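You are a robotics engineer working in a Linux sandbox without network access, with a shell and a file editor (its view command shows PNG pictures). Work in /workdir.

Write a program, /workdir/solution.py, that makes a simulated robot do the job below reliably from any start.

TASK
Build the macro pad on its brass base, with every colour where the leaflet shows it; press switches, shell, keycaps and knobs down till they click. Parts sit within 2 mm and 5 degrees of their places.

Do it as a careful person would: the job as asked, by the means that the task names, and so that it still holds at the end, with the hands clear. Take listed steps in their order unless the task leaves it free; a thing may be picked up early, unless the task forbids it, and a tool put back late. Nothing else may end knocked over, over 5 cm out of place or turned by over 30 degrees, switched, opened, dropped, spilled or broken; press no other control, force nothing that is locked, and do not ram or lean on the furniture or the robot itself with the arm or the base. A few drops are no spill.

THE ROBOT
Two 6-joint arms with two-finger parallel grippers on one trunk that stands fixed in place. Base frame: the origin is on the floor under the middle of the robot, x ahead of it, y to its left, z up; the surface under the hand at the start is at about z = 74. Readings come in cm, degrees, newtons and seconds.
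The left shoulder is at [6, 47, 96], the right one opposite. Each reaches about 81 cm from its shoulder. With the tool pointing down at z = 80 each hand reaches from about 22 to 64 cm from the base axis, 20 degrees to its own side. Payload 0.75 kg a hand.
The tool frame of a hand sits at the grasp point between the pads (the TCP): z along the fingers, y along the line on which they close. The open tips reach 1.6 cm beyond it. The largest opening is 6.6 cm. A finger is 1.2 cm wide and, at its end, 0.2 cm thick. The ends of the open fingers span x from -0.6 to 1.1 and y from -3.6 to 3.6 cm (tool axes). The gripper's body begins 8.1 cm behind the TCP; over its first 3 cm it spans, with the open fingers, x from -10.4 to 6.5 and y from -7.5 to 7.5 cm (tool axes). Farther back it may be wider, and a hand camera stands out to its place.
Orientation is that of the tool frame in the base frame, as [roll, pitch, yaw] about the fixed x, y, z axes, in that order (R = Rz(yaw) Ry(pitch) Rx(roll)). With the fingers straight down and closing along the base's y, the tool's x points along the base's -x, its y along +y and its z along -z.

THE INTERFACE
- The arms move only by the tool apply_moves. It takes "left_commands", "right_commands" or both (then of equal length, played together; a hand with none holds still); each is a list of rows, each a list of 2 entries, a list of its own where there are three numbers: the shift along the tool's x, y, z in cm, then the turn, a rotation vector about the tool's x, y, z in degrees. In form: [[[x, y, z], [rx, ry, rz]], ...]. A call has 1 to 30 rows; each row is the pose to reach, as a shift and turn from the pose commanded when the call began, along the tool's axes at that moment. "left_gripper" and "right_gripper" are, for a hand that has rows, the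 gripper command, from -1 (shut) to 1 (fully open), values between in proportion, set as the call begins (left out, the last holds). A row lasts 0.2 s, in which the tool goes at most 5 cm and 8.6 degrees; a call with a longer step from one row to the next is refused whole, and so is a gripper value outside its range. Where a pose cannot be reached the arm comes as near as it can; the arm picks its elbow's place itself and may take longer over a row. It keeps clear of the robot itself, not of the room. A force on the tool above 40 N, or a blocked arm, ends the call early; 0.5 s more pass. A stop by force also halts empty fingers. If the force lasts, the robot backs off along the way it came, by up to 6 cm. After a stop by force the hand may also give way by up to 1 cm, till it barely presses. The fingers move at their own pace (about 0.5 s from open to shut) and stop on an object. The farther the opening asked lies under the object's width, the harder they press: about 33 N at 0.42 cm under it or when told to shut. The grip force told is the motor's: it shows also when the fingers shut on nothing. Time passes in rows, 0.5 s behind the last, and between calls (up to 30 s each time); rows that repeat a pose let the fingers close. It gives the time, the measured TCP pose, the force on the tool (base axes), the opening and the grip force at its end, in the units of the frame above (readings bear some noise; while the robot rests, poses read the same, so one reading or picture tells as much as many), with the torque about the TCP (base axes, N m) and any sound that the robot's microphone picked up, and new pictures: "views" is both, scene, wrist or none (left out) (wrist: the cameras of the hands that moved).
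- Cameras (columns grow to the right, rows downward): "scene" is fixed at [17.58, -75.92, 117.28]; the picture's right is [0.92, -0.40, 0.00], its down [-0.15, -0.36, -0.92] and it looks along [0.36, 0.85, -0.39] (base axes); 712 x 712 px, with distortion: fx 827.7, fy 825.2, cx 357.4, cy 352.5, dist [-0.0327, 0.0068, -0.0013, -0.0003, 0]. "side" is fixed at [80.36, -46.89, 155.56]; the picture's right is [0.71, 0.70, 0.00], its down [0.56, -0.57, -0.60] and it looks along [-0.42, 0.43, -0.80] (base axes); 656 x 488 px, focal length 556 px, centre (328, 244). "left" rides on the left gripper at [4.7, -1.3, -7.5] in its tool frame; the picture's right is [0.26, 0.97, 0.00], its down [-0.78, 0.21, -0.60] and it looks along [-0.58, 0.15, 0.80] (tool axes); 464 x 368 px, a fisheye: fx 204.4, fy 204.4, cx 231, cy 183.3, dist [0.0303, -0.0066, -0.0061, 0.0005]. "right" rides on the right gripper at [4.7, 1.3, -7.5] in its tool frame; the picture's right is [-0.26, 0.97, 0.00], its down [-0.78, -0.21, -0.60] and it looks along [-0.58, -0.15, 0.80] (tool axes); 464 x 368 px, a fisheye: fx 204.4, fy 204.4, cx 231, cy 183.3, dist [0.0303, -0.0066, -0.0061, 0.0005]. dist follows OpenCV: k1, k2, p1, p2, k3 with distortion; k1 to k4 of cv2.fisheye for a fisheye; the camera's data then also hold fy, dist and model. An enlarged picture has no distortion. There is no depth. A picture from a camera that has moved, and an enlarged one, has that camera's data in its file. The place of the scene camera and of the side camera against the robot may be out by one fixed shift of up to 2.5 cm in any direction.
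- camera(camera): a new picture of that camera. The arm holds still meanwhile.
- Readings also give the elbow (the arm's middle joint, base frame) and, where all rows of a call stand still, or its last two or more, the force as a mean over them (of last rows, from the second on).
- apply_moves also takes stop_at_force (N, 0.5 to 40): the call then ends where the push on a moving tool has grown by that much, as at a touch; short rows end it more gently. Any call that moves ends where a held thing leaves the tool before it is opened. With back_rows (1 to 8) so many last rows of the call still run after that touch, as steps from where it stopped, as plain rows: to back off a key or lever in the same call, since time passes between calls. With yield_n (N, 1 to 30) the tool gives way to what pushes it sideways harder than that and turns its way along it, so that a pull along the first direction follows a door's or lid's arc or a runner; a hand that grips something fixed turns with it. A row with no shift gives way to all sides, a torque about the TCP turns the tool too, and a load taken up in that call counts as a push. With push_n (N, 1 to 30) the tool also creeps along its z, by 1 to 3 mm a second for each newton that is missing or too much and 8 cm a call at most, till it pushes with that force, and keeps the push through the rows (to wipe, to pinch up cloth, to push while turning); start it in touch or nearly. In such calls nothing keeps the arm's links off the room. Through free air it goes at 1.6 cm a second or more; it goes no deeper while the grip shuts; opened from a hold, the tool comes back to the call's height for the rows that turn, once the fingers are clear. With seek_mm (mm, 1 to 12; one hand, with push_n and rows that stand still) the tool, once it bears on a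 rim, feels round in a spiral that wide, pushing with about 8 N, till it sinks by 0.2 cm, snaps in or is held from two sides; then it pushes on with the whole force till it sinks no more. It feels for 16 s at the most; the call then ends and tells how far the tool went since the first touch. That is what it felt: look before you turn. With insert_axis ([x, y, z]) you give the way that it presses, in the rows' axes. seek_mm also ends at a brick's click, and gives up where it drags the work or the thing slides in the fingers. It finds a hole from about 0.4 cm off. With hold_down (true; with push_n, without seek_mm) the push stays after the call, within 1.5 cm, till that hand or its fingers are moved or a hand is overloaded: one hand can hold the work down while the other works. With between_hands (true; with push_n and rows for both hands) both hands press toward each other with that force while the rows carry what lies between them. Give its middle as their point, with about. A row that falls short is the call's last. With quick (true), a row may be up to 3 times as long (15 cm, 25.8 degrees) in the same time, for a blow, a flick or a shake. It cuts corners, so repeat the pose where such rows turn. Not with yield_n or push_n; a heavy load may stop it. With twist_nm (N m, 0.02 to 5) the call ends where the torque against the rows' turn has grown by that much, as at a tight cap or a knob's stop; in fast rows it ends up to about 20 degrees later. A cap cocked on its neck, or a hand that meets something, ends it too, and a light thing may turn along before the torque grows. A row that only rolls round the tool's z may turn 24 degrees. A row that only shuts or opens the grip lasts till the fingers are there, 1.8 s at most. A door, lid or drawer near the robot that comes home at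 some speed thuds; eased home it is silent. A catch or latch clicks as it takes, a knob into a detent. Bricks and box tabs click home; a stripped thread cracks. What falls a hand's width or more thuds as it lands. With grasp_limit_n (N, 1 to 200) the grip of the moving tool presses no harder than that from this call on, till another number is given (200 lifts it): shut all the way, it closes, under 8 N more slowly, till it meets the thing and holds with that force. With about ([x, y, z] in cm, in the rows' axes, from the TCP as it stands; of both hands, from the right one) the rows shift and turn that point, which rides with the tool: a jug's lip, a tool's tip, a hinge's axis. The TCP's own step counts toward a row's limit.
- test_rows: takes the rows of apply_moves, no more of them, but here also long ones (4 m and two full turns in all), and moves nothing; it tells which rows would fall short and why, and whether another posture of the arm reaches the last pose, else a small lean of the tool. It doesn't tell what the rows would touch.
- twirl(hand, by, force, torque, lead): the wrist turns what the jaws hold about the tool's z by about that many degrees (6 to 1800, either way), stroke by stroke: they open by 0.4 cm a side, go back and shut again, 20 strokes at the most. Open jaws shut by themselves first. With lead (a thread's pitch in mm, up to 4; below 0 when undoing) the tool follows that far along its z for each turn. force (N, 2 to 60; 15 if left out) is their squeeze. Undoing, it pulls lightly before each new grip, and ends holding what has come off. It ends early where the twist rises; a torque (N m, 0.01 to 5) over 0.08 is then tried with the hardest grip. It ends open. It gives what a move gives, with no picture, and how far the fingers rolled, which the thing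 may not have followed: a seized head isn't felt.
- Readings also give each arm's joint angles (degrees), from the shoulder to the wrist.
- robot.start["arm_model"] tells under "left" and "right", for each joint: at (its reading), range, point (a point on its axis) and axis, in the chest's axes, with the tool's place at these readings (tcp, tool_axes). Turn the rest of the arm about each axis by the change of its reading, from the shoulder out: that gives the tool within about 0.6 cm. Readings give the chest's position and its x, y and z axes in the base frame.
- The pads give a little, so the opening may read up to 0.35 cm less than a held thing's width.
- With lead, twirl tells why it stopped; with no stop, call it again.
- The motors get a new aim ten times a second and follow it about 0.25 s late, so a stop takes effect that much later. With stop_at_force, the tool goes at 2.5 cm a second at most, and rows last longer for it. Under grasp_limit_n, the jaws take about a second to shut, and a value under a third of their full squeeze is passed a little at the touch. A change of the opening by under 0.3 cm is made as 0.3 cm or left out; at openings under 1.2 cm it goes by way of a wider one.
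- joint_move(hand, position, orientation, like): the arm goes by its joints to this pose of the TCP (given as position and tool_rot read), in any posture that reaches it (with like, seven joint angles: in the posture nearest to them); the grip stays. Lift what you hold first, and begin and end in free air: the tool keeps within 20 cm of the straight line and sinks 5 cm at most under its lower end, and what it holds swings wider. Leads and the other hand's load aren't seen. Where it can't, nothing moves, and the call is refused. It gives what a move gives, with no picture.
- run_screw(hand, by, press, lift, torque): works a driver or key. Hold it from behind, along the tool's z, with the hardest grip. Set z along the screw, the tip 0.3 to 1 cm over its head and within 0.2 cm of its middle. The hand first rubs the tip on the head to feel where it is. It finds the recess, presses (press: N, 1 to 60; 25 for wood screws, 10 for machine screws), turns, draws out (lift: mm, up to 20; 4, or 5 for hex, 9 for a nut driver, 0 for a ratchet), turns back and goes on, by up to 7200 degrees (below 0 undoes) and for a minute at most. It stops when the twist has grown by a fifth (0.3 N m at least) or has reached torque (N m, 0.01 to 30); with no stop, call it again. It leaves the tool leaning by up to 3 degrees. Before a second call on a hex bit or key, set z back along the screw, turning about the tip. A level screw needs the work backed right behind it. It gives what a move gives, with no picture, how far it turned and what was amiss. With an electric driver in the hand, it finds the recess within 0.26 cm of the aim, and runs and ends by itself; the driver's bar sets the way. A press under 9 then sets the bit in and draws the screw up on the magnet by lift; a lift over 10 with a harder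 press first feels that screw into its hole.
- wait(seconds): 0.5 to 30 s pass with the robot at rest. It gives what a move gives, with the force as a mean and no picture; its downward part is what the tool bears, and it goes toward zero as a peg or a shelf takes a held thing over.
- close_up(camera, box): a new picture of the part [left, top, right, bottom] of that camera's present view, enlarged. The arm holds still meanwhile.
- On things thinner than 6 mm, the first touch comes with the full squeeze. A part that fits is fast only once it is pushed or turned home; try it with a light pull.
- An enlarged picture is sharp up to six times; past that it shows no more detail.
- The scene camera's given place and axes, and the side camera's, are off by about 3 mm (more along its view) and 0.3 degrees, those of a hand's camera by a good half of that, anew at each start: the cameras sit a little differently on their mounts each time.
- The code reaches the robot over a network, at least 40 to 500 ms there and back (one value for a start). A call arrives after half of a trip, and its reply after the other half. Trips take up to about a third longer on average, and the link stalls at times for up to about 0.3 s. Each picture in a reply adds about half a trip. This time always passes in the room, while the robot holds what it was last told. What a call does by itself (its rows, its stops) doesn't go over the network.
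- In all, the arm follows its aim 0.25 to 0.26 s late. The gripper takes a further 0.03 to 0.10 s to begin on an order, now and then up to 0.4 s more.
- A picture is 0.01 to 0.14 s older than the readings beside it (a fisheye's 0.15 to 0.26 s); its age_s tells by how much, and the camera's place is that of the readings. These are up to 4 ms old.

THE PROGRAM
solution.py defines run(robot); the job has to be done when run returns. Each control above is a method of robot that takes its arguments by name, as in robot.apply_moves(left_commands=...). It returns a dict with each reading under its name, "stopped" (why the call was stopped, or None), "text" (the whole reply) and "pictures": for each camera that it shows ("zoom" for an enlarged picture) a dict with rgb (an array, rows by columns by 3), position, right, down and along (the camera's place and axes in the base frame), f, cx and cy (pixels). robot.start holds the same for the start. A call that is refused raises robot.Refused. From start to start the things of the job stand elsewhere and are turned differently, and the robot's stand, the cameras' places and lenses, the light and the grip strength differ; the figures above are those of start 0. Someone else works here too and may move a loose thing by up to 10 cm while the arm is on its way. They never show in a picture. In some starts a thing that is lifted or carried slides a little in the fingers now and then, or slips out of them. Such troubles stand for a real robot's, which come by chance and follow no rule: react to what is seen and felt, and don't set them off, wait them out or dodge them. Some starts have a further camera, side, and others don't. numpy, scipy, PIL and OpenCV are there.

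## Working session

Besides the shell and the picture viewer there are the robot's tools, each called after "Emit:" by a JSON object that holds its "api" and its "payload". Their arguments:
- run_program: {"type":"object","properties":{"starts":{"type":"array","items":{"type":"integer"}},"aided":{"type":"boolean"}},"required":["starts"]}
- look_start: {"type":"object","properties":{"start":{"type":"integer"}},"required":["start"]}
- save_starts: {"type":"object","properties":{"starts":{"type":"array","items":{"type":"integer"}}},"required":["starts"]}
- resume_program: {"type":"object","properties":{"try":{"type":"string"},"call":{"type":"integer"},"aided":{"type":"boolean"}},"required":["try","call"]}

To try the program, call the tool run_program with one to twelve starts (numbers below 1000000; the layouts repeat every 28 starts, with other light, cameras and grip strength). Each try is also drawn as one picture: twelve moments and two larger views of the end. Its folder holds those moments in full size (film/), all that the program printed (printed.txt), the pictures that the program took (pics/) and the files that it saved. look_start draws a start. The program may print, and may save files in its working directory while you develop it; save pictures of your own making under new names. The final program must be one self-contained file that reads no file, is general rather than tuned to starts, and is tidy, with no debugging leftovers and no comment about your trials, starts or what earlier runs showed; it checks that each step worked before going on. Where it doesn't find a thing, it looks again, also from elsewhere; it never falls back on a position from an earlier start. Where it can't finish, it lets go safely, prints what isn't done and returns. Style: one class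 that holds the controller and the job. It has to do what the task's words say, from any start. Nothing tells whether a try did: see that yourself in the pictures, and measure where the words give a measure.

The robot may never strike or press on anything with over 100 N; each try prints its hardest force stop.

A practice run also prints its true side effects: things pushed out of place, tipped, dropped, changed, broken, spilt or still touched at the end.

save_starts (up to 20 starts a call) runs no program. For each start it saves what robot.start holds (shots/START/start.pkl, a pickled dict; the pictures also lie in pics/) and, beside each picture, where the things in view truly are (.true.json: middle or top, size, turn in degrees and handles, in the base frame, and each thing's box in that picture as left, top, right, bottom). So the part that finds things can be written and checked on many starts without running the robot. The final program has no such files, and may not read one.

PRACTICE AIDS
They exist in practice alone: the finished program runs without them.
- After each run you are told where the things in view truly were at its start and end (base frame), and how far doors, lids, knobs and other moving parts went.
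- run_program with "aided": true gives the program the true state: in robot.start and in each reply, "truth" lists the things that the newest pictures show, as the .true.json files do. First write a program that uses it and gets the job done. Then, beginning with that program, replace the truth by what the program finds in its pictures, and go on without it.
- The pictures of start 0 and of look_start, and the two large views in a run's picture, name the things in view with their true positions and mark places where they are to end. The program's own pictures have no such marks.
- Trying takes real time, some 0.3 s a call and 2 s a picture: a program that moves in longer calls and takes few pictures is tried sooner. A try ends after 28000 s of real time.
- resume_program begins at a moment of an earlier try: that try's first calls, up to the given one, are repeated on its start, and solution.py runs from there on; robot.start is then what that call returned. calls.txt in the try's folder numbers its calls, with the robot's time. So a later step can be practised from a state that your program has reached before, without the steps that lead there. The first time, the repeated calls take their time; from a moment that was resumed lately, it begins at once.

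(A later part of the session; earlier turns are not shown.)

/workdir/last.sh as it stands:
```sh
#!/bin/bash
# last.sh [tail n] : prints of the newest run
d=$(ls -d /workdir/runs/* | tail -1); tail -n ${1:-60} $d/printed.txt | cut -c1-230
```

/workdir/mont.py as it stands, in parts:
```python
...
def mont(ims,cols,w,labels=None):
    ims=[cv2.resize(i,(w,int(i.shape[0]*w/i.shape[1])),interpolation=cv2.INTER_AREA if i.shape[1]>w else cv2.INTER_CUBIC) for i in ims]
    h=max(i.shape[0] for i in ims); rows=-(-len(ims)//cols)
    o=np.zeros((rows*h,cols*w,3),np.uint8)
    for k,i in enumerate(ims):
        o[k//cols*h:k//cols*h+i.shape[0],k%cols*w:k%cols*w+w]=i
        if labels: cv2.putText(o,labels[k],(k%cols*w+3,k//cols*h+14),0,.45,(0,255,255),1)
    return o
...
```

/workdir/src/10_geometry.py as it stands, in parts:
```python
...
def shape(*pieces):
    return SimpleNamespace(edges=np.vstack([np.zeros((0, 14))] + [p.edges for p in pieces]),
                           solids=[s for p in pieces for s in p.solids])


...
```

```bash
cd /workdir && ./last.sh 60 | head -22
```

```text
  [12] v1 base [ 48.8   15.29  74.36  -1.35   2.33 -87.09] d [-0.2   0.29  0.36 -1.29  2.37  2.88] 0.70 n1060 0.3s
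[-0.04 -0.2  -0.29  2.38 -1.24 -1.79] [ 49.06  15.3   74.    -0.     0.   -88.92]
  [17] v2 base [ 48.91  15.21  74.16   0.07  -0.15 -88.8 ] d [-0.15 -0.09  0.16  0.07 -0.15  0.12] 0.76 n884 0.1s
[ 0.05 -0.06 -0.43  2.23 -1.13 -2.06] [ 48.98  15.33  74.    -0.     0.01 -89.11]
  [22] v3 base [ 49.11  15.38  73.98   0.3   -0.03 -89.13] d [ 0.13  0.04 -0.02  0.3  -0.04 -0.02] 0.71 n1186 0.2s
[-0.05 -0.07 -0.42  2.03 -1.23 -1.8 ] [ 48.99  15.34  74.    -0.     0.01 -88.86]
  [31] v4 base [ 29.81  -2.32  74.08   0.11   0.1  -89.84] d [ 0.    0.02  0.08  0.11  0.1  -0.37] 0.66 n1182 0.5s
[-0.05 -0.08 -0.49  2.06 -1.34 -1.76]
  [36] v5 board [ 54.92  41.59  74.92   0.07  -0.   -88.65] d [-0.08  0.09 -0.28  0.07 -0.    1.35] 0.79 n767 0.4s
  [39] v6 board [ 54.96  41.57  75.2    0.28   0.13 -88.63] d [0.02 0.01 0.   0.28 0.12 0.19] 0.76 n749 0.2s
at [-0.04 -0.06 -0.06 -0.02 -0.04 -0.04] [-2.7  0.4  1.2]
grip 4.09 [-0.8  0.4  0.7] [-0.02 -0.11 -0.1   0.08 -0.04 -0.24]
  [46] v7 held board [ 54.82  41.52  78.26   0.19   0.23 -88.79] d [-0.02 -0.03  0.03  0.29  0.03 -0.05] 0.71 n703 0.2s
  [51] v8 held board [ 29.82   1.22  77.64   0.1   -0.17 -89.97] d [ 0.   -0.   -0.01 -0.01 -0.03 -0.01] 0.78 n707 0.2s
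  [53] v9 base [ 29.88  -2.4   74.17  -0.45  -0.11 -89.72] d [ 0.05 -0.04  0.16 -0.45 -0.11  0.21] 0.63 n360 0.2s
  [57] v10 base [ 29.78  -2.39  74.05  -0.1   -0.06 -90.1 ] d [-0.06 -0.03  0.04 -0.09 -0.06 -0.17] 0.60 n253 0.5s
z 1.10 [ 0.14  0.07  1.15  0.03 -0.22 -0.17] [ 1.5 -3.8 -2.5] 4.09
z 0.90 [ 0.12 -0.06  0.92 -0.07 -0.34  0.22] [ 0.7 -1.8 -1.1] 4.09
z 0.70 [-0.07 -0.01  0.65  0.13  0.27 -0.05] [-1.7  3.8  1.1] 4.09
z 0.50 [-0.07 -0.02  0.58  0.03  0.38 -0.15] [-1.3  2.4  2.4] 4.09
z 0.30 [ 0.01 -0.01  0.22  0.13  0.07 -0.16] [ 1.  -1.1  1. ] 4.09
z 0.10 [ 0.01 -0.    0.09  0.23 -0.03 -0.06] [ 0.8 -2.   1.8] 4.09
```

```bash
cd /workdir && ./vv.sh 1 1000 6 8 9 10 && python3 - <<'EOF'
import cv2,glob,numpy as np
fs=[glob.glob(f'runs/019_start9/v{n:03d}_*')[0] for n in (8,9,10)]
ims=[cv2.imread(f) for f in fs]; print([i.shape for i in ims])
EOF
cat > vv.sh <<'EOF'
#!/usr/bin/env python3
# vv.sh cols width n1 n2 ... : montage of overlay pictures of the newest run (or $RUN)
import sys,os,glob,cv2
sys.path.insert(0,'/workdir'); from mont import mont
d=os.environ.get('RUN') or sorted(glob.glob('/workdir/runs/*'))[-1]; ims=[];lab=[]
for n in sys.argv[3:]:
    for f in glob.glob(f'{d}/v{int(n):03d}_*'):
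        im=cv2.imread(f); w=im.shape[0]
        for k in range(max(1,im.shape[1]//w)): ims.append(im[:,k*w:(k+1)*w]); lab.append(n)
cv2.imwrite('/workdir/tmp/a.png',mont(ims,int(sys.argv[1]),int(sys.argv[2]),lab))
EOF
./vv.sh 4 380 6 8 9 10
```

```text
[(464, 928, 3), (464, 928, 3), (464, 928, 3)]
```

View /workdir/tmp/a.png

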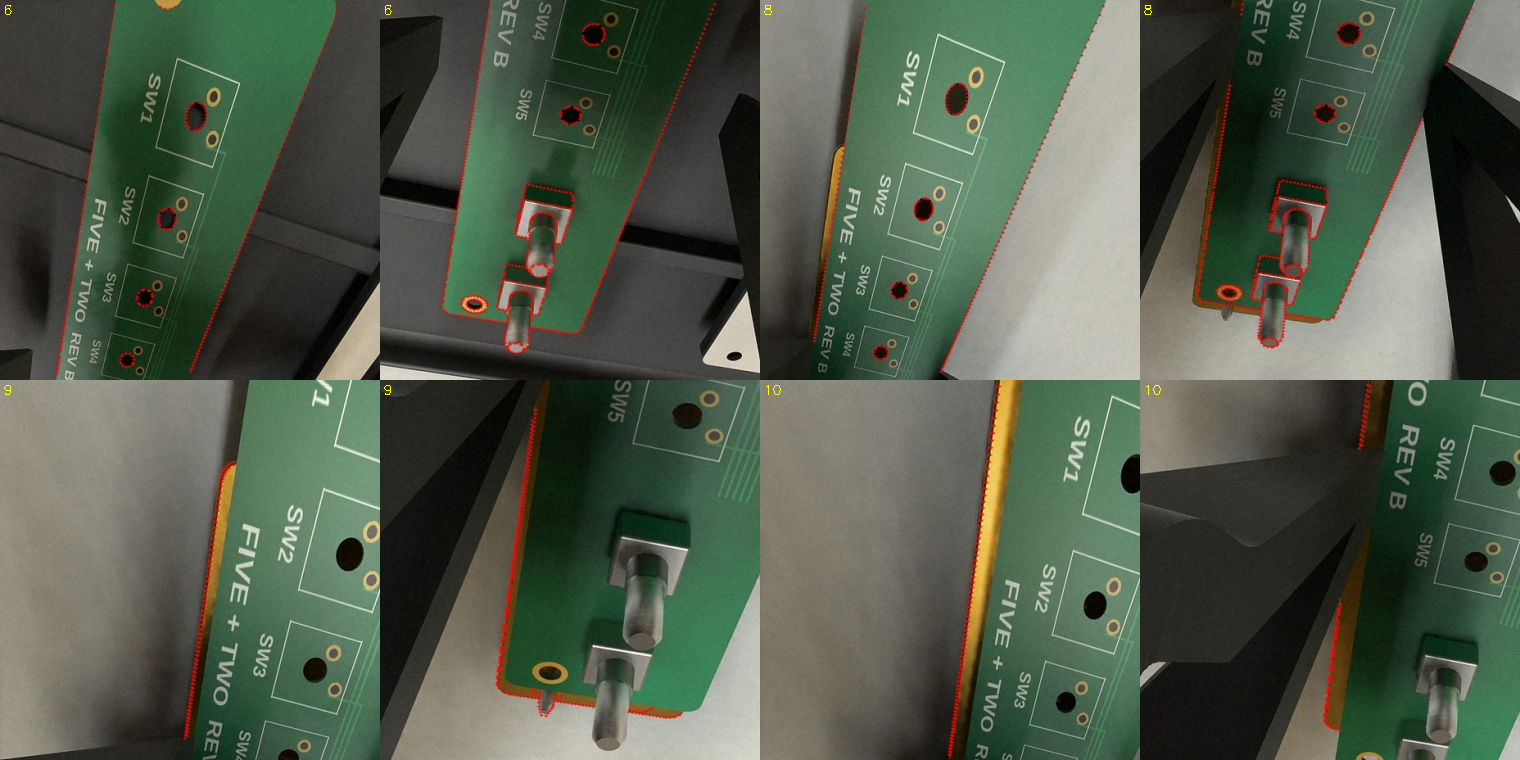

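```bash
cd /workdir && ls src dev tmp runs | head -150 && wc -l src/*.py dev/*.py
```

```text
dev:
ctl0.py
fr.py
hook.py
lib0.py
v.py

runs:
003_start0
004_start0
005_start0
006_start0
007_start0
008_start3
009_start20
010_start5
011_start10
012_start10
013_start10
014_start7
015_start7
016_start7
017_start7
018_start7
019_start9

src:
00_head.py
10_geometry.py
20_parts.py
30_vision.py
35_arm.py
40_builder.py

tmp:
a.png
a1.py
a2.py
a3.py
a4.py
a5.py
a6.py
b.png
cal.pkl
e1.py
e2.py
e3.py
e4.py
e5.py
e6.py
fr_left.npy
fr_right.npy
ma.png
mb.png
ortho.py
t1.py
t10.py
t11.py
t2.py
t3.py
t4.py
t5.py
t6.py
t7.py
t8.py
t9.py
tab.py
   10 src/00_head.py
  164 src/10_geometry.py
  113 src/20_parts.py
  192 src/30_vision.py
   71 src/35_arm.py
  261 src/40_builder.py
   63 dev/ctl0.py
   31 dev/fr.py
   47 dev/hook.py
   59 dev/lib0.py
   71 dev/v.py
 1082 total
```

```bash
cd /workdir && cat src/00_head.py src/10_geometry.py src/20_parts.py
```

```text
"""Builds the macro pad on its brass base."""
from types import SimpleNamespace

import cv2
import numpy as np
from scipy.spatial import ConvexHull
from scipy.spatial.transform import Rotation

PIXEL_CENTRE = 0.5

# ---------------------------------------------------------------- frames

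def frame(p=(0, 0, 0), turn=(0, 0, 0)):
    """Rigid transform from a place (cm) and a rotation vector (degrees)."""
    T = np.eye(4)
    T[:3, :3] = Rotation.from_rotvec(turn, degrees=True).as_matrix()
    T[:3, 3] = p
    return T


def inv(T):
    out = np.eye(4)
    out[:3, :3] = T[:3, :3].T
    out[:3, 3] = -T[:3, :3].T @ T[:3, 3]
    return out


def apply(T, points):
    return np.asarray(points, float) @ T[:3, :3].T + T[:3, 3]


def turn_of(T):
    return Rotation.from_matrix(T[:3, :3]).as_rotvec(degrees=True)


def yaw_of(T):
    return np.degrees(np.arctan2(T[1, 0], T[0, 0]))


def tilt_of(T):
    return np.degrees(np.arccos(np.clip(T[2, 2], -1, 1)))


def wrap(angle):
    return (angle + 180) % 360 - 180


def shifted(T, by):
    return frame(by) @ T


def unit(v):
    return v / (np.linalg.norm(v, axis=-1, keepdims=True) + 1e-12)


# ---------------------------------------------------------------- shapes
# A shape is a set of convex solids, which hide what lies behind them, and of
# points along its edges. An edge point is a row of: place, direction, the
# normals of the two faces that meet there, 1 for a crease or 0 for an edge
# that shows in outline only, and the length of edge that the point stands for.

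def shape(*pieces):
    return SimpleNamespace(edges=np.vstack([np.zeros((0, 14))] + [p.edges for p in pieces]),
                           solids=[s for p in pieces for s in p.solids])


def edge_points(a, b, n1, n2, crease, step):
    length = np.linalg.norm(b - a)
    if length < 1e-4:
        return np.zeros((0, 14))
    n = max(1, int(np.ceil(length / step - 0.013)))
    places = a + np.outer((np.arange(n) + 0.5) / n, b - a)
    return np.hstack([places, np.tile(np.r_[(b - a) / length, n1, n2, crease, length / n], (n, 1))])


def solid(points):
    points = np.asarray(points, float)
    planes = np.unique(np.round(ConvexHull(points).equations, 4), axis=0)
    middle = (points.min(0) + points.max(0)) / 2
    hull = SimpleNamespace(planes=planes, middle=middle, radius=np.linalg.norm(points - middle, axis=1).max())
    return SimpleNamespace(edges=np.zeros((0, 14)), solids=[hull])


def block(xs, ys, zs):
    return solid([(x, y, z) for x in xs for y in ys for z in zs])


def outline(z, hx, hy, r, at=(0, 0)):
    """Corners of a rounded rectangle; with r = hx = hy it is a circle."""
    angles = np.radians(np.linspace(0, 90, 7))
    quarters = [np.c_[sx * (hx - r) + r * np.cos(angles + k * np.pi / 2),
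                      sy * (hy - r) + r * np.sin(angles + k * np.pi / 2)]
                for k, (sx, sy) in enumerate([(1, 1), (-1, 1), (-1, -1), (1, -1)])]
    flat = np.vstack(quarters) + at
    return np.c_[flat, np.full(len(flat), z)]


def body(rings, creases, sharp=0, step=0.1, hides=True):
    """Convex body through anticlockwise rings of corners, from the lowest ring to the highest."""
    rings = np.array(rings, float)
    rings = rings[:, np.linalg.norm(np.roll(rings, -1, 1) - rings, axis=2).max(0) > 1e-4]
    ahead = np.roll(rings, -1, 1)
    sides = unit(np.cross(ahead[1:] - rings[:-1], rings[1:] - ahead[:-1]))
    cap = np.tile([0, 0, 1.0], (1, rings.shape[1], 1))
    faces = np.concatenate([-cap, sides, cap])
    rows = []
    for k, crease in enumerate(creases):
        for i in range(rings.shape[1]):
            rows.append(edge_points(rings[k, i], ahead[k, i], faces[k, i], faces[k + 1, i], crease, step))
            if k:
                rows.append(edge_points(rings[k - 1, i], rings[k, i], faces[k, i - 1], faces[k, i], sharp, step))
    return SimpleNamespace(edges=np.vstack(rows), solids=solid(rings.reshape(-1, 3)).solids if hides else [])


def loft(levels, at=(0, 0), step=0.1, hides=True):
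    """Convex body through level outlines, each (z, half x, half y, corner radius, crease)."""
    return body([outline(*level[:4], at) for level in levels], [level[4] for level in levels], 0, step, hides)


def slab(z0, z1, hx, hy, r, at=(0, 0), step=0.1, foot=1, hides=True):
    return loft([(z0, hx, hy, r, foot), (z1, hx, hy, r, 1)], at, step, hides)


def drawn(corners, step=0.1):
    """Closed line on a face that looks up: the rim of a hole or a printed mark."""
    corners, up = np.asarray(corners, float), np.array([0, 0, 1.0])
    rows = [edge_points(a, b, up, up, 1, step) for a, b in zip(corners, np.roll(corners, -1, 0))]
    return SimpleNamespace(edges=np.vstack(rows), solids=[])


def moved(form, T):
    edges = form.edges.copy()
    edges[:, :3] = apply(T, edges[:, :3])
    for k in (3, 6, 9):
        edges[:, k:k + 3] = edges[:, k:k + 3] @ T[:3, :3].T
    return SimpleNamespace(edges=edges, solids=[
        SimpleNamespace(planes=s.planes @ inv(T), middle=apply(T, s.middle), radius=s.radius) for s in form.solids])


def hidden(form, eye, points):
    """Which points the solids of a shape hide from an eye, all in the shape's frame."""
    out = np.zeros(len(points), bool)
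    rays = points - eye
    length = np.linalg.norm(rays, axis=1)
    rays = rays / length[:, None]
    for s in form.solids:
        reach = s.middle - eye
        near = np.flatnonzero(~out & (reach @ reach - (rays @ reach) ** 2 < s.radius ** 2))
        if len(near):
            slope = rays[near] @ s.planes[:, :3].T
            cross = -(s.planes[:, :3] @ eye + s.planes[:, 3] + 0.006) / np.where(np.abs(slope) < 1e-9, 1e-9, slope)
            enter = np.where(slope < 0, cross, 0).max(1)
            leave = np.minimum(np.where(slope >= 0, cross, np.inf).min(1), length[near])
            out[near[enter < leave]] = True
    return out


def doubt_of(shift, turn):
    """Covariance of a pose that may be off by about these amounts (cm, degrees) along and about its own axes."""
    return np.diag(np.r_[np.broadcast_to(shift, 3), np.broadcast_to(turn, 3)] ** 2.0)


def lever(T):
    """How a small shift and turn of a frame that stands at T show in the frame around it."""
    out = np.zeros((6, 6))
    out[:3, :3] = out[3:, 3:] = T[:3, :3]
    out[:3, 3:] = np.radians(np.cross(np.eye(3), T[:3, 3])) @ T[:3, :3]
    return out


def change_of(T):
    return np.r_[T[:3, 3], turn_of(T)]


# ---------------------------------------------------------------- the hand and the parts

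def finger_shape(opening):
    """Both fingers in the tool frame: two wedges, and blocks for their knuckles."""
    pieces = []
    for side in (1, -1):
        rings = []
        for z, x0, x1, y0, y1 in ((-3.48, -1.92, 1.84, 0.5, 2.41), (1.52, -0.11, 0.88, 0.007, 0.195)):
            ya, yb = sorted([side * (opening / 2 + y0), side * (opening / 2 + y1)])
            rings.append([(x0, ya, z), (x1, ya, z), (x1, yb, z), (x0, yb, z)])
        pieces.append(body(rings, [0, 1], sharp=1))
        knuckle = ((0.6, -3.2), (2.0, -3.2), (3.2, -4.9), (3.3, -6.3), (2.3, -7.3), (0.6, -7.3))
        pieces.append(solid([(x, side * (opening / 2 + y), z) for x, z in knuckle for y in (0.48, 2.7)]))
        pieces.append(block((-3.2, 2.0), (side * (opening / 2 + 0.48), side * (opening / 2 + 2.7)), (-8, -3.4)))
    return shape(*pieces, block((-10.4, 2.0), (-7.5, 7.5), (-11, -7.9)))



# A part's own frame has z up from its underside. On the pad, x runs from the keys to the knobs.
SLOTS = [-6.4 + 1.905 * k for k in range(5)]
SHAFTS = [3.9, 6.7]
PINS = [(-8.0, -1.2), (8.0, -1.2)]
FINE = 0.05


def ring(z, r, at=(0, 0), step=0.1):
    return drawn(outline(z, r, r, r, at), step)


def post(levels, at=(0, 0), step=0.1):
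    """Round body through levels of (z, radius, crease)."""
    return loft([(z, r, r, r, crease) for z, r, crease in levels], at, step)


def fourfold(z, corners):
    """Printed mark made of a quarter's corners, repeated round the middle."""
    turns = [(1, 0), (0, 1), (-1, 0), (0, -1)]
    return drawn([(c * x - s * y, s * x + c * y, z) for c, s in turns for x, y in corners], FINE)


def base_shape():
    posts = [(x, y) for x in (-8, 8) for y in (-1.2, 1.2)] + [(0, -1.4), (0, 1.4)]
    return shape(loft([(0.06, 9.1, 2.6, 0.45, 1), (0.93, 9.1, 2.6, 0.45, 0), (0.98, 9.05, 2.55, 0.4, 1)]),
                 *[post([(0.98, 0.41, 1), (1.39, 0.41, 1)], at) for at in posts],
                 *[post([(1.39, 0.19, 0), (1.86, 0.19, 0), (2.19, 0.04, 0)], at) for at in PINS])


def board_shape():
    return shape(slab(0, 0.16, 8.6, 2.1, 0.3, foot=0),
                 *[ring(0.16, r, at) for at in PINS for r in (0.22, 0.373)],
                 *[ring(0.16, 0.22, (x, 0)) for x in SLOTS],
                 *[slab(0.16, 0.76, 0.58, 0.58, 0.02, (x, 0)) for x in SHAFTS],
                 *[post([(0.76, 0.305, 0), (2.17, 0.305, 0), (2.35, 0.2, 1)], (x, 0)) for x in SHAFTS])


def plate_shape():
    return shape(slab(0.35, 0.5, 8.6, 2.1, 0.3, foot=0), block((-8.5, 8.5), (-2, 2), (0.02, 0.35)),
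                 *[ring(0.5, 0.22, at) for at in PINS],
                 *[drawn(outline(0.5, 0.71, 0.71, 0.01, (x, 0))) for x in SLOTS + SHAFTS])


def shell_shape():
    return shape(slab(0, 1.6, 9.1, 2.6, 0.45), drawn(outline(1.6, 4.81, 1.02, 0.02, (SLOTS[2], 0))),
                 *[ring(1.6, 0.44, (x, 0)) for x in SHAFTS])


def switch_shape():
    return shape(loft([(0, 0.6, 0.6, 0.05, 1), (0.15, 0.69, 0.69, 0.05, 0), (0.5, 0.69, 0.69, 0.05, 0)], step=FINE),
                 slab(0.5, 0.607, 0.78, 0.78, 0.02, step=FINE),
                 loft([(0.607, 0.695, 0.695, 0.09, 1), (1.12, 0.641, 0.641, 0.09, 1), (1.18, 0.58, 0.58, 0.06, 0)],
                      step=FINE),
                 slab(1.18, 1.52, 0.2, 0.062, 0.01, step=FINE, foot=0),
                 slab(1.18, 1.52, 0.062, 0.2, 0.01, step=FINE, foot=0),
                 drawn(outline(1.18, 0.34, 0.34, 0.01), FINE))


def keycap_shape(colour):
    top = 1.17
    mark = {"red": ring(top, 0.35, step=FINE),
            "yellow": fourfold(top, [(0.46, 0), (0.11, 0.11)]),
            "green": fourfold(top, [(0.41, -0.1), (0.41, 0.1), (0.1, 0.1)]),
            "blue": fourfold(top, [(0.41, 0)]),
            "grey": fourfold(top, [(0.295, 0.295)])}[colour]
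    return shape(loft([(0, 0.9, 0.9, 0.08, 1), (0.52, 0.88, 0.88, 0.09, 0), (1.095, 0.752, 0.752, 0.21, 0),
                       (top, 0.65, 0.65, 0.17, 0)], step=FINE), mark)


def knob_shape():
    return post([(0, 0.95, 1), (1.41, 0.95, 1), (1.5, 0.858, 1)], step=FINE)


def things_of_the_job():
    """The parts in the leaflet's order, each with its seat on the base and the way that it is held.

    `width` lies between the fingers, whose tips are `tips` above its underside; it starts to
    mate `entry` above its seat, and `good` is the least score that a fit of its shape must have.
    """
    def part(name, kind, form, seat, width, tips, entry, good):
        return SimpleNamespace(name=name, kind=kind, form=form, seat=frame(seat), width=width, tips=tips,
                               entry=entry, good=good, pose=None)

    parts = [part("base", "base", base_shape(), (0, 0, 0), 5.2, 0.3, 0, 0.5),
             part("board", "board", board_shape(), (0, 0, 1.39), 4.2, -0.25, 0.8, 0.5),
             part("plate", "plate", plate_shape(), (0, 0, 1.55), 4.2, 0.1, 2.2, 0.5)]
    parts += [part(colour + " switch", "switch", switch_shape(), (x, 0, 1.55), 1.39, 0.72, 0.8, 0.4)
              for colour, x in zip(("teal", "orange", "purple", "pink", "white"), SLOTS)]
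    parts += [part("shell", "shell", shell_shape(), (0, 0, 0.98), 5.2, 0.6, 2.8, 0.5)]
    parts += [part(colour + " keycap", "keycap", keycap_shape(colour), (x, 0, 2.75), 1.8, 0.3, 0.4, 0.45)
              for colour, x in zip(("red", "yellow", "green", "blue", "grey"), SLOTS)]
    parts += [part(colour + " knob", "knob", knob_shape(), (x, 0, 2.7), 1.9, 0.5, 1.1, 0.4)
              for colour, x in zip(("gold", "silver"), SHAFTS)]
    return {p.name: p for p in parts}
```

```bash
cd /workdir && cat src/30_vision.py src/35_arm.py
```

```text
# ---------------------------------------------------------------- pictures

def view_of(picture):
    """A picture with its camera's place and the colour slopes that edges are sought in."""
    T = np.eye(4)
    T[:3, :3] = Rotation.from_matrix(np.array([picture[k] for k in ("right", "down", "along")]).T).as_matrix()
    T[:3, 3] = picture["position"]
    rgb = np.ascontiguousarray(picture["rgb"], np.uint8)
    return SimpleNamespace(rgb=rgb, T=T, f=np.array([picture["f"], picture.get("fy", picture["f"])], float),
                           c=np.array([picture["cx"], picture["cy"]], float) - PIXEL_CENTRE,
                           model=picture.get("model"), dist=picture.get("dist"), slopes=None)


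def halved(view):
    rows, columns = (n // 2 for n in view.rgb.shape[:2])
    rgb = cv2.resize(view.rgb[:2 * rows, :2 * columns], (columns, rows), interpolation=cv2.INTER_AREA)
    return SimpleNamespace(**{**vars(view), "rgb": rgb, "f": view.f / 2, "c": (view.c - 0.5) / 2, "slopes": None})


def project(view, points):
    """Pixels of points given in the camera's own frame."""
    x, y, z = np.moveaxis(points, -1, 0)
    if view.model == "fisheye":
        rho = np.hypot(x, y) + 1e-9
        theta = np.arctan2(rho, z)
        scale = np.minimum(theta, 1.4)
        scale = theta * (1 + sum(k * scale ** (2 * i + 2) for i, k in enumerate(view.dist))) / rho
        x, y = x * scale, y * scale
    else:
        z = np.maximum(z, 1e-3)
        x, y = x / z, y / z
        if view.model == "radial":
            k1, k2, p1, p2, k3 = view.dist
            r = np.minimum(x * x + y * y, 1.0)
            s = 1 + k1 * r + k2 * r ** 2 + k3 * r ** 3
            x, y = x * s + 2 * p1 * x * y + p2 * (r + 2 * x * x), y * s + p1 * (r + 2 * y * y) + 2 * p2 * x * y
    return np.stack([x, y], -1) * view.f + view.c


def in_picture(view, pixels, margin=4):
    rows, columns = view.rgb.shape[:2]
    inside = (pixels > margin).all(-1) & (pixels < np.array([columns, rows]) - 1 - margin).all(-1)
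    if view.model == "fisheye":
        inside &= np.linalg.norm(pixels - view.c, axis=-1) < columns * 0.475
    return inside


def sample(image, pixels):
    pixels = pixels.astype(np.float32)
    return cv2.remap(image, pixels[..., 0], pixels[..., 1], cv2.INTER_LINEAR, borderMode=cv2.BORDER_REPLICATE)


def slopes_of(view):
    if view.slopes is None:
        light = cv2.GaussianBlur(view.rgb.astype(np.float32), (0, 0), 0.9)
        level = np.sqrt(light + 6)
        grey = level.mean(2, keepdims=True)
        level = grey + 1.6 * (level - grey)
        view.slopes = [cv2.Sobel(level, cv2.CV_32F, *d, ksize=3) / 8 for d in ((1, 0), (0, 1))]
    return view.slopes


def seen_edges(view, form, pose, others, gap=4.0):
    """Edge points of a shape that a view should show, about `gap` pixels apart.

    Gives their rows in form.edges, pixels, picture normals, how they move along
    these normals as the shape shifts and turns (cm, degrees), and their weights.
    """
    to_camera = inv(view.T) @ pose
    eye = inv(to_camera)[:3, 3]
    e = form.edges
    look = unit(eye - e[:, :3])
    a, b = (look * e[:, 6:9]).sum(1), (look * e[:, 9:12]).sum(1)
    rows = np.flatnonzero((a * b < 0) | ((e[:, 12] > 0) & (np.minimum(a, b) > 0.05)))
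    rows = rows[in_picture(view, project(view, apply(to_camera, e[rows, :3])))]
    places = e[rows, :3]
    pixels = project(view, apply(to_camera, places))
    shift = np.stack([project(view, apply(to_camera, places + 0.01 * d)) - pixels for d in np.eye(3)], -1) / 0.01
    along = np.einsum("nij,nj->ni", shift, e[rows, 3:6])
    length = np.linalg.norm(along, axis=1) * e[rows, 13]
    keep = np.diff(np.floor(np.cumsum(np.r_[0, length]) / gap)) > 0
    keep[keep] = ~hidden(form, eye, places[keep])
    for other, other_pose in others:
        T = inv(other_pose) @ pose
        keep[keep] = ~hidden(other, apply(T, eye), apply(T, places[keep]))
    normal = unit(along[keep])[:, ::-1] * [1, -1]
    move = np.einsum("ni,nij->nj", normal, shift[keep])
    move = np.hstack([move, np.radians(np.cross(places[keep], move))])
    return SimpleNamespace(rows=rows[keep], pixels=pixels[keep], normal=normal, move=move,
                           weight=np.clip(length[keep] / gap, 1, 2))


def edge_peaks(view, points, reach, most=6):
    """The likeliest picture edges across each point: their offsets in pixels and strengths (0 to 1)."""
    offsets = np.arange(-reach - 1, reach + 2)
    along = points.normal[:, ::-1] * [-1, 1]
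    line = points.pixels[:, None] + offsets[None, :, None] * points.normal[:, None]
    gx, gy = (sum(sample(g, line + k * along[:, None]) for k in (-1.5, 0, 1.5)) / 3 for g in slopes_of(view))
    nx, ny = points.normal[:, 0, None, None], points.normal[:, 1, None, None]
    across = np.sqrt(((gx * nx + gy * ny) ** 2).mean(2))
    askew = ((gx * ny - gy * nx) ** 2).mean(2)[:, 1:-1]
    left, mid, right = across[:, :-2], across[:, 1:-1], across[:, 2:]
    strength = (0.75 * mid ** 2 / (mid ** 2 + 0.13 ** 2) + 0.25 * mid / (mid + 0.6)) \
        * np.exp(-askew / (mid ** 2 + 1e-6) / 0.25) * ((mid > left) & (mid >= right))
    strength *= in_picture(view, line[:, 1:-1], 1)
    place = offsets[1:-1] + np.clip(0.5 * (right - left) / (2 * mid - left - right + 1e-9), -0.5, 0.5)
    best = np.argsort(-strength, 1)[:, :most]
    return np.take_along_axis(place, best, 1), np.take_along_axis(strength, best, 1)


def best_shift(move, weight, place, strength, root, rng):
    """Small change of pose that lays most edge points on picture edges, by narrowing random search.

    The change is root @ u, with u expected to be about normal.
    """
    gain = move @ root
    spread = np.sqrt((gain ** 2).sum(1))
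    reach = int(np.abs(place).max()) + 2
    grid = np.arange(-reach, reach + 0.25, 0.5, dtype=np.float32)
    gaps = (grid[None, None] - place[:, :, None].astype(np.float32)) ** 2
    first = np.arange(len(move)) * len(grid)
    pool = np.zeros((1, gain.shape[1]))
    blur = max(1.0, float(np.median(spread)) * 0.35)
    size = 1.2
    for level in range(9):
        table = (strength[:, :, None].astype(np.float32) * np.exp(gaps / (-2 * blur ** 2))).max(1)
        table[:, [0, -1]] = 0
        table = (table - table.mean(1, keepdims=True) * 0.5) * weight[:, None]
        count = 1500 if level == 0 else 500
        noise = rng.normal(size=(count, gain.shape[1]))
        if level:
            stiff = np.eye(gain.shape[1]) / size ** 2 + gain.T @ gain / (len(gain) * blur ** 2) * 3
            noise = noise @ np.linalg.cholesky(np.linalg.inv(stiff)).T
        tries = np.vstack([pool, pool[rng.integers(len(pool), size=count)] + noise * (1 if level else size)])
        cell = np.clip(((tries @ gain.T + reach) * 2 + 0.5).astype(np.int32), 0, len(grid) - 1)
        score = table.ravel()[cell + first].sum(1) / weight.sum() - 0.004 * (tries ** 2).sum(1)
        pool = tries[np.argsort(-score)[:max(4, 40 - 6 * level)]]
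        blur, size = max(1.0, blur * 0.7), size * 0.85
    return root @ pool[0]


def fit(views, form, pose, doubt, others=(), seed=0):
    """Pose of a shape that best lays its edges on those in the views.

    `doubt` is the covariance of the first guess, as a shift and turn in the shape's
    own frame. Gives the pose, its covariance, the share of the edge points that
    found an edge (`score`) and their number.
    """
    rng, guess = np.random.default_rng(seed), pose
    root = np.linalg.cholesky(doubt)
    belief = np.linalg.inv(doubt)
    result = SimpleNamespace(pose=pose, doubt=doubt, score=0.0, count=0)
    for narrow in (1.0, 0.3, 0.1, 0.0, 0.0):
        seen = [(v, seen_edges(v, form, pose, others)) for v in views]
        seen = [(v, s) for v, s in seen if len(s.rows)]
        if sum(len(s.rows) for _, s in seen) < 12:
            return SimpleNamespace(pose=guess, doubt=doubt, score=0.0, count=0)
        spreads = [narrow * np.median(np.linalg.norm(s.move @ root, axis=1)) for _, s in seen]
        if 0 < narrow < 1 and max(spreads) < 1.5:
            continue
        for k, (view, points) in enumerate(seen):
            while spreads[k] > 20 and len(points.rows) > 30:
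                view, spreads[k] = halved(view), spreads[k] / 2
                points = seen_edges(view, form, pose, others)
            seen[k] = view, points
        seen = [(v, s) for v, s in seen if len(s.rows)]
        move = np.vstack([s.move for _, s in seen])
        weight = np.concatenate([s.weight for _, s in seen])
        back = inv(pose) @ guess
        mean = np.r_[back[:3, 3], turn_of(back)]
        reach = int(np.clip(3 * max(spreads) + 4, 4, 64))
        peaks = [edge_peaks(v, s, reach, 9 if reach > 20 else 4) for v, s in seen]
        place, strength = (np.vstack(p) for p in zip(*peaks))
        change = np.zeros(6)
        if narrow:
            few = slice(None, None, 1 + len(move) // 300)
            change = best_shift(move[few], weight[few], place[few], strength[few], root * narrow, rng)
        for blur in (1.5, 1.2, 1.0, 0.8, 0.8, 0.8):
            miss = place - (move @ change)[:, None]
            like = strength * np.exp(-0.5 * (miss / blur) ** 2)
            share = like / (like.sum(1, keepdims=True) + 0.15)
            pull = share.sum(1) * weight * min(1.0, 60 / weight.sum()) / 0.7 ** 2
            aim = (share * place).sum(1) / (share.sum(1) + 1e-9)
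            info = belief + (move.T * pull) @ move
            change = np.linalg.solve(info, belief @ mean + move.T @ (pull * aim))
        pose = pose @ frame(change[:3], change[3:])
        found = (strength * np.exp(-0.5 * ((place - (move @ change)[:, None]) / 1.2) ** 2)).max(1)
        result = SimpleNamespace(pose=pose, doubt=np.linalg.inv(info), count=len(found),
                                 score=float(found @ weight / weight.sum()))
    return result


# ---------------------------------------------------------------- arms

JOINTS = [0, 1, 3, 4, 5, 6]
DOWN = frame(turn=(180, 0, 0))


def tool_of(reading, hand):
    T = frame(reading[hand + "_position"])
    T[:3, :3] = Rotation.from_euler("xyz", reading[hand + "_tool_rot"], degrees=True).as_matrix()
    return T


def upright(p, yaw):
    """Tool pointing down at p, with its x axis (the camera's side) at that yaw."""
    return frame(p, (0, 0, yaw)) @ DOWN


def chain_of(start, hand):
    model = start["arm_model"][hand]
    chest = np.array(start["chest position"])
    tool = frame(chest + model["tcp"])
    tool[:3, :3] = Rotation.from_matrix(np.array(model["tool_axes"]).T).as_matrix()
    at, limits, points, axes = (np.array(model[key], float)[JOINTS] for key in ("at", "range", "point", "axis"))
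    axes = unit(axes)
    return SimpleNamespace(at=at, limits=limits, points=points + chest, axes=axes, tool=tool,
                           skews=np.cross(np.eye(3), axes[:, None]))


def forward(chain, joints):
    """Tool pose, and how it shifts (cm) and turns (degrees) for a degree of each joint."""
    T, axes, points = np.eye(4), [], []
    for axis, point, skew, angle in zip(chain.axes, chain.points, chain.skews, np.radians(joints - chain.at)):
        axes.append(T[:3, :3] @ axis)
        points.append(apply(T, point))
        link = np.eye(4)
        link[:3, :3] += np.sin(angle) * skew + (1 - np.cos(angle)) * skew @ skew
        link[:3, 3] = point - link[:3, :3] @ point
        T = T @ link
    T = T @ chain.tool
    return T, np.hstack([np.radians(np.cross(axes, T[:3, 3] - points)), axes]).T


def gap(T, goal):
    """Shift and turn from one pose to another, in the base's axes."""
    return np.r_[goal[:3, 3] - T[:3, 3], turn_of(goal @ inv(T))]


def backward(chain, goal, joints):
    """Joint angles near the given ones that reach a pose, or None."""
    for _ in range(25):
        T, rates = forward(chain, joints)
        miss = gap(T, goal)
        if np.abs(miss).max() < 1e-4:
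            return joints
        step = np.linalg.solve(rates.T @ rates + 1e-7 * np.eye(6), rates.T @ miss)
        joints = joints + step * min(1.0, 20 / np.abs(step).max())
    return None


def between(T, goal, share):
    way = gap(T, goal) * share
    out = frame(turn=way[3:]) @ T
    out[:3, 3] = T[:3, 3] + way[:3]
    return out


def steps_for(T, goal, length, angle):
    way = gap(T, goal)
    return int(np.ceil(max(np.linalg.norm(way[:3]) / length, np.linalg.norm(way[3:]) / angle, 0.5)))
```

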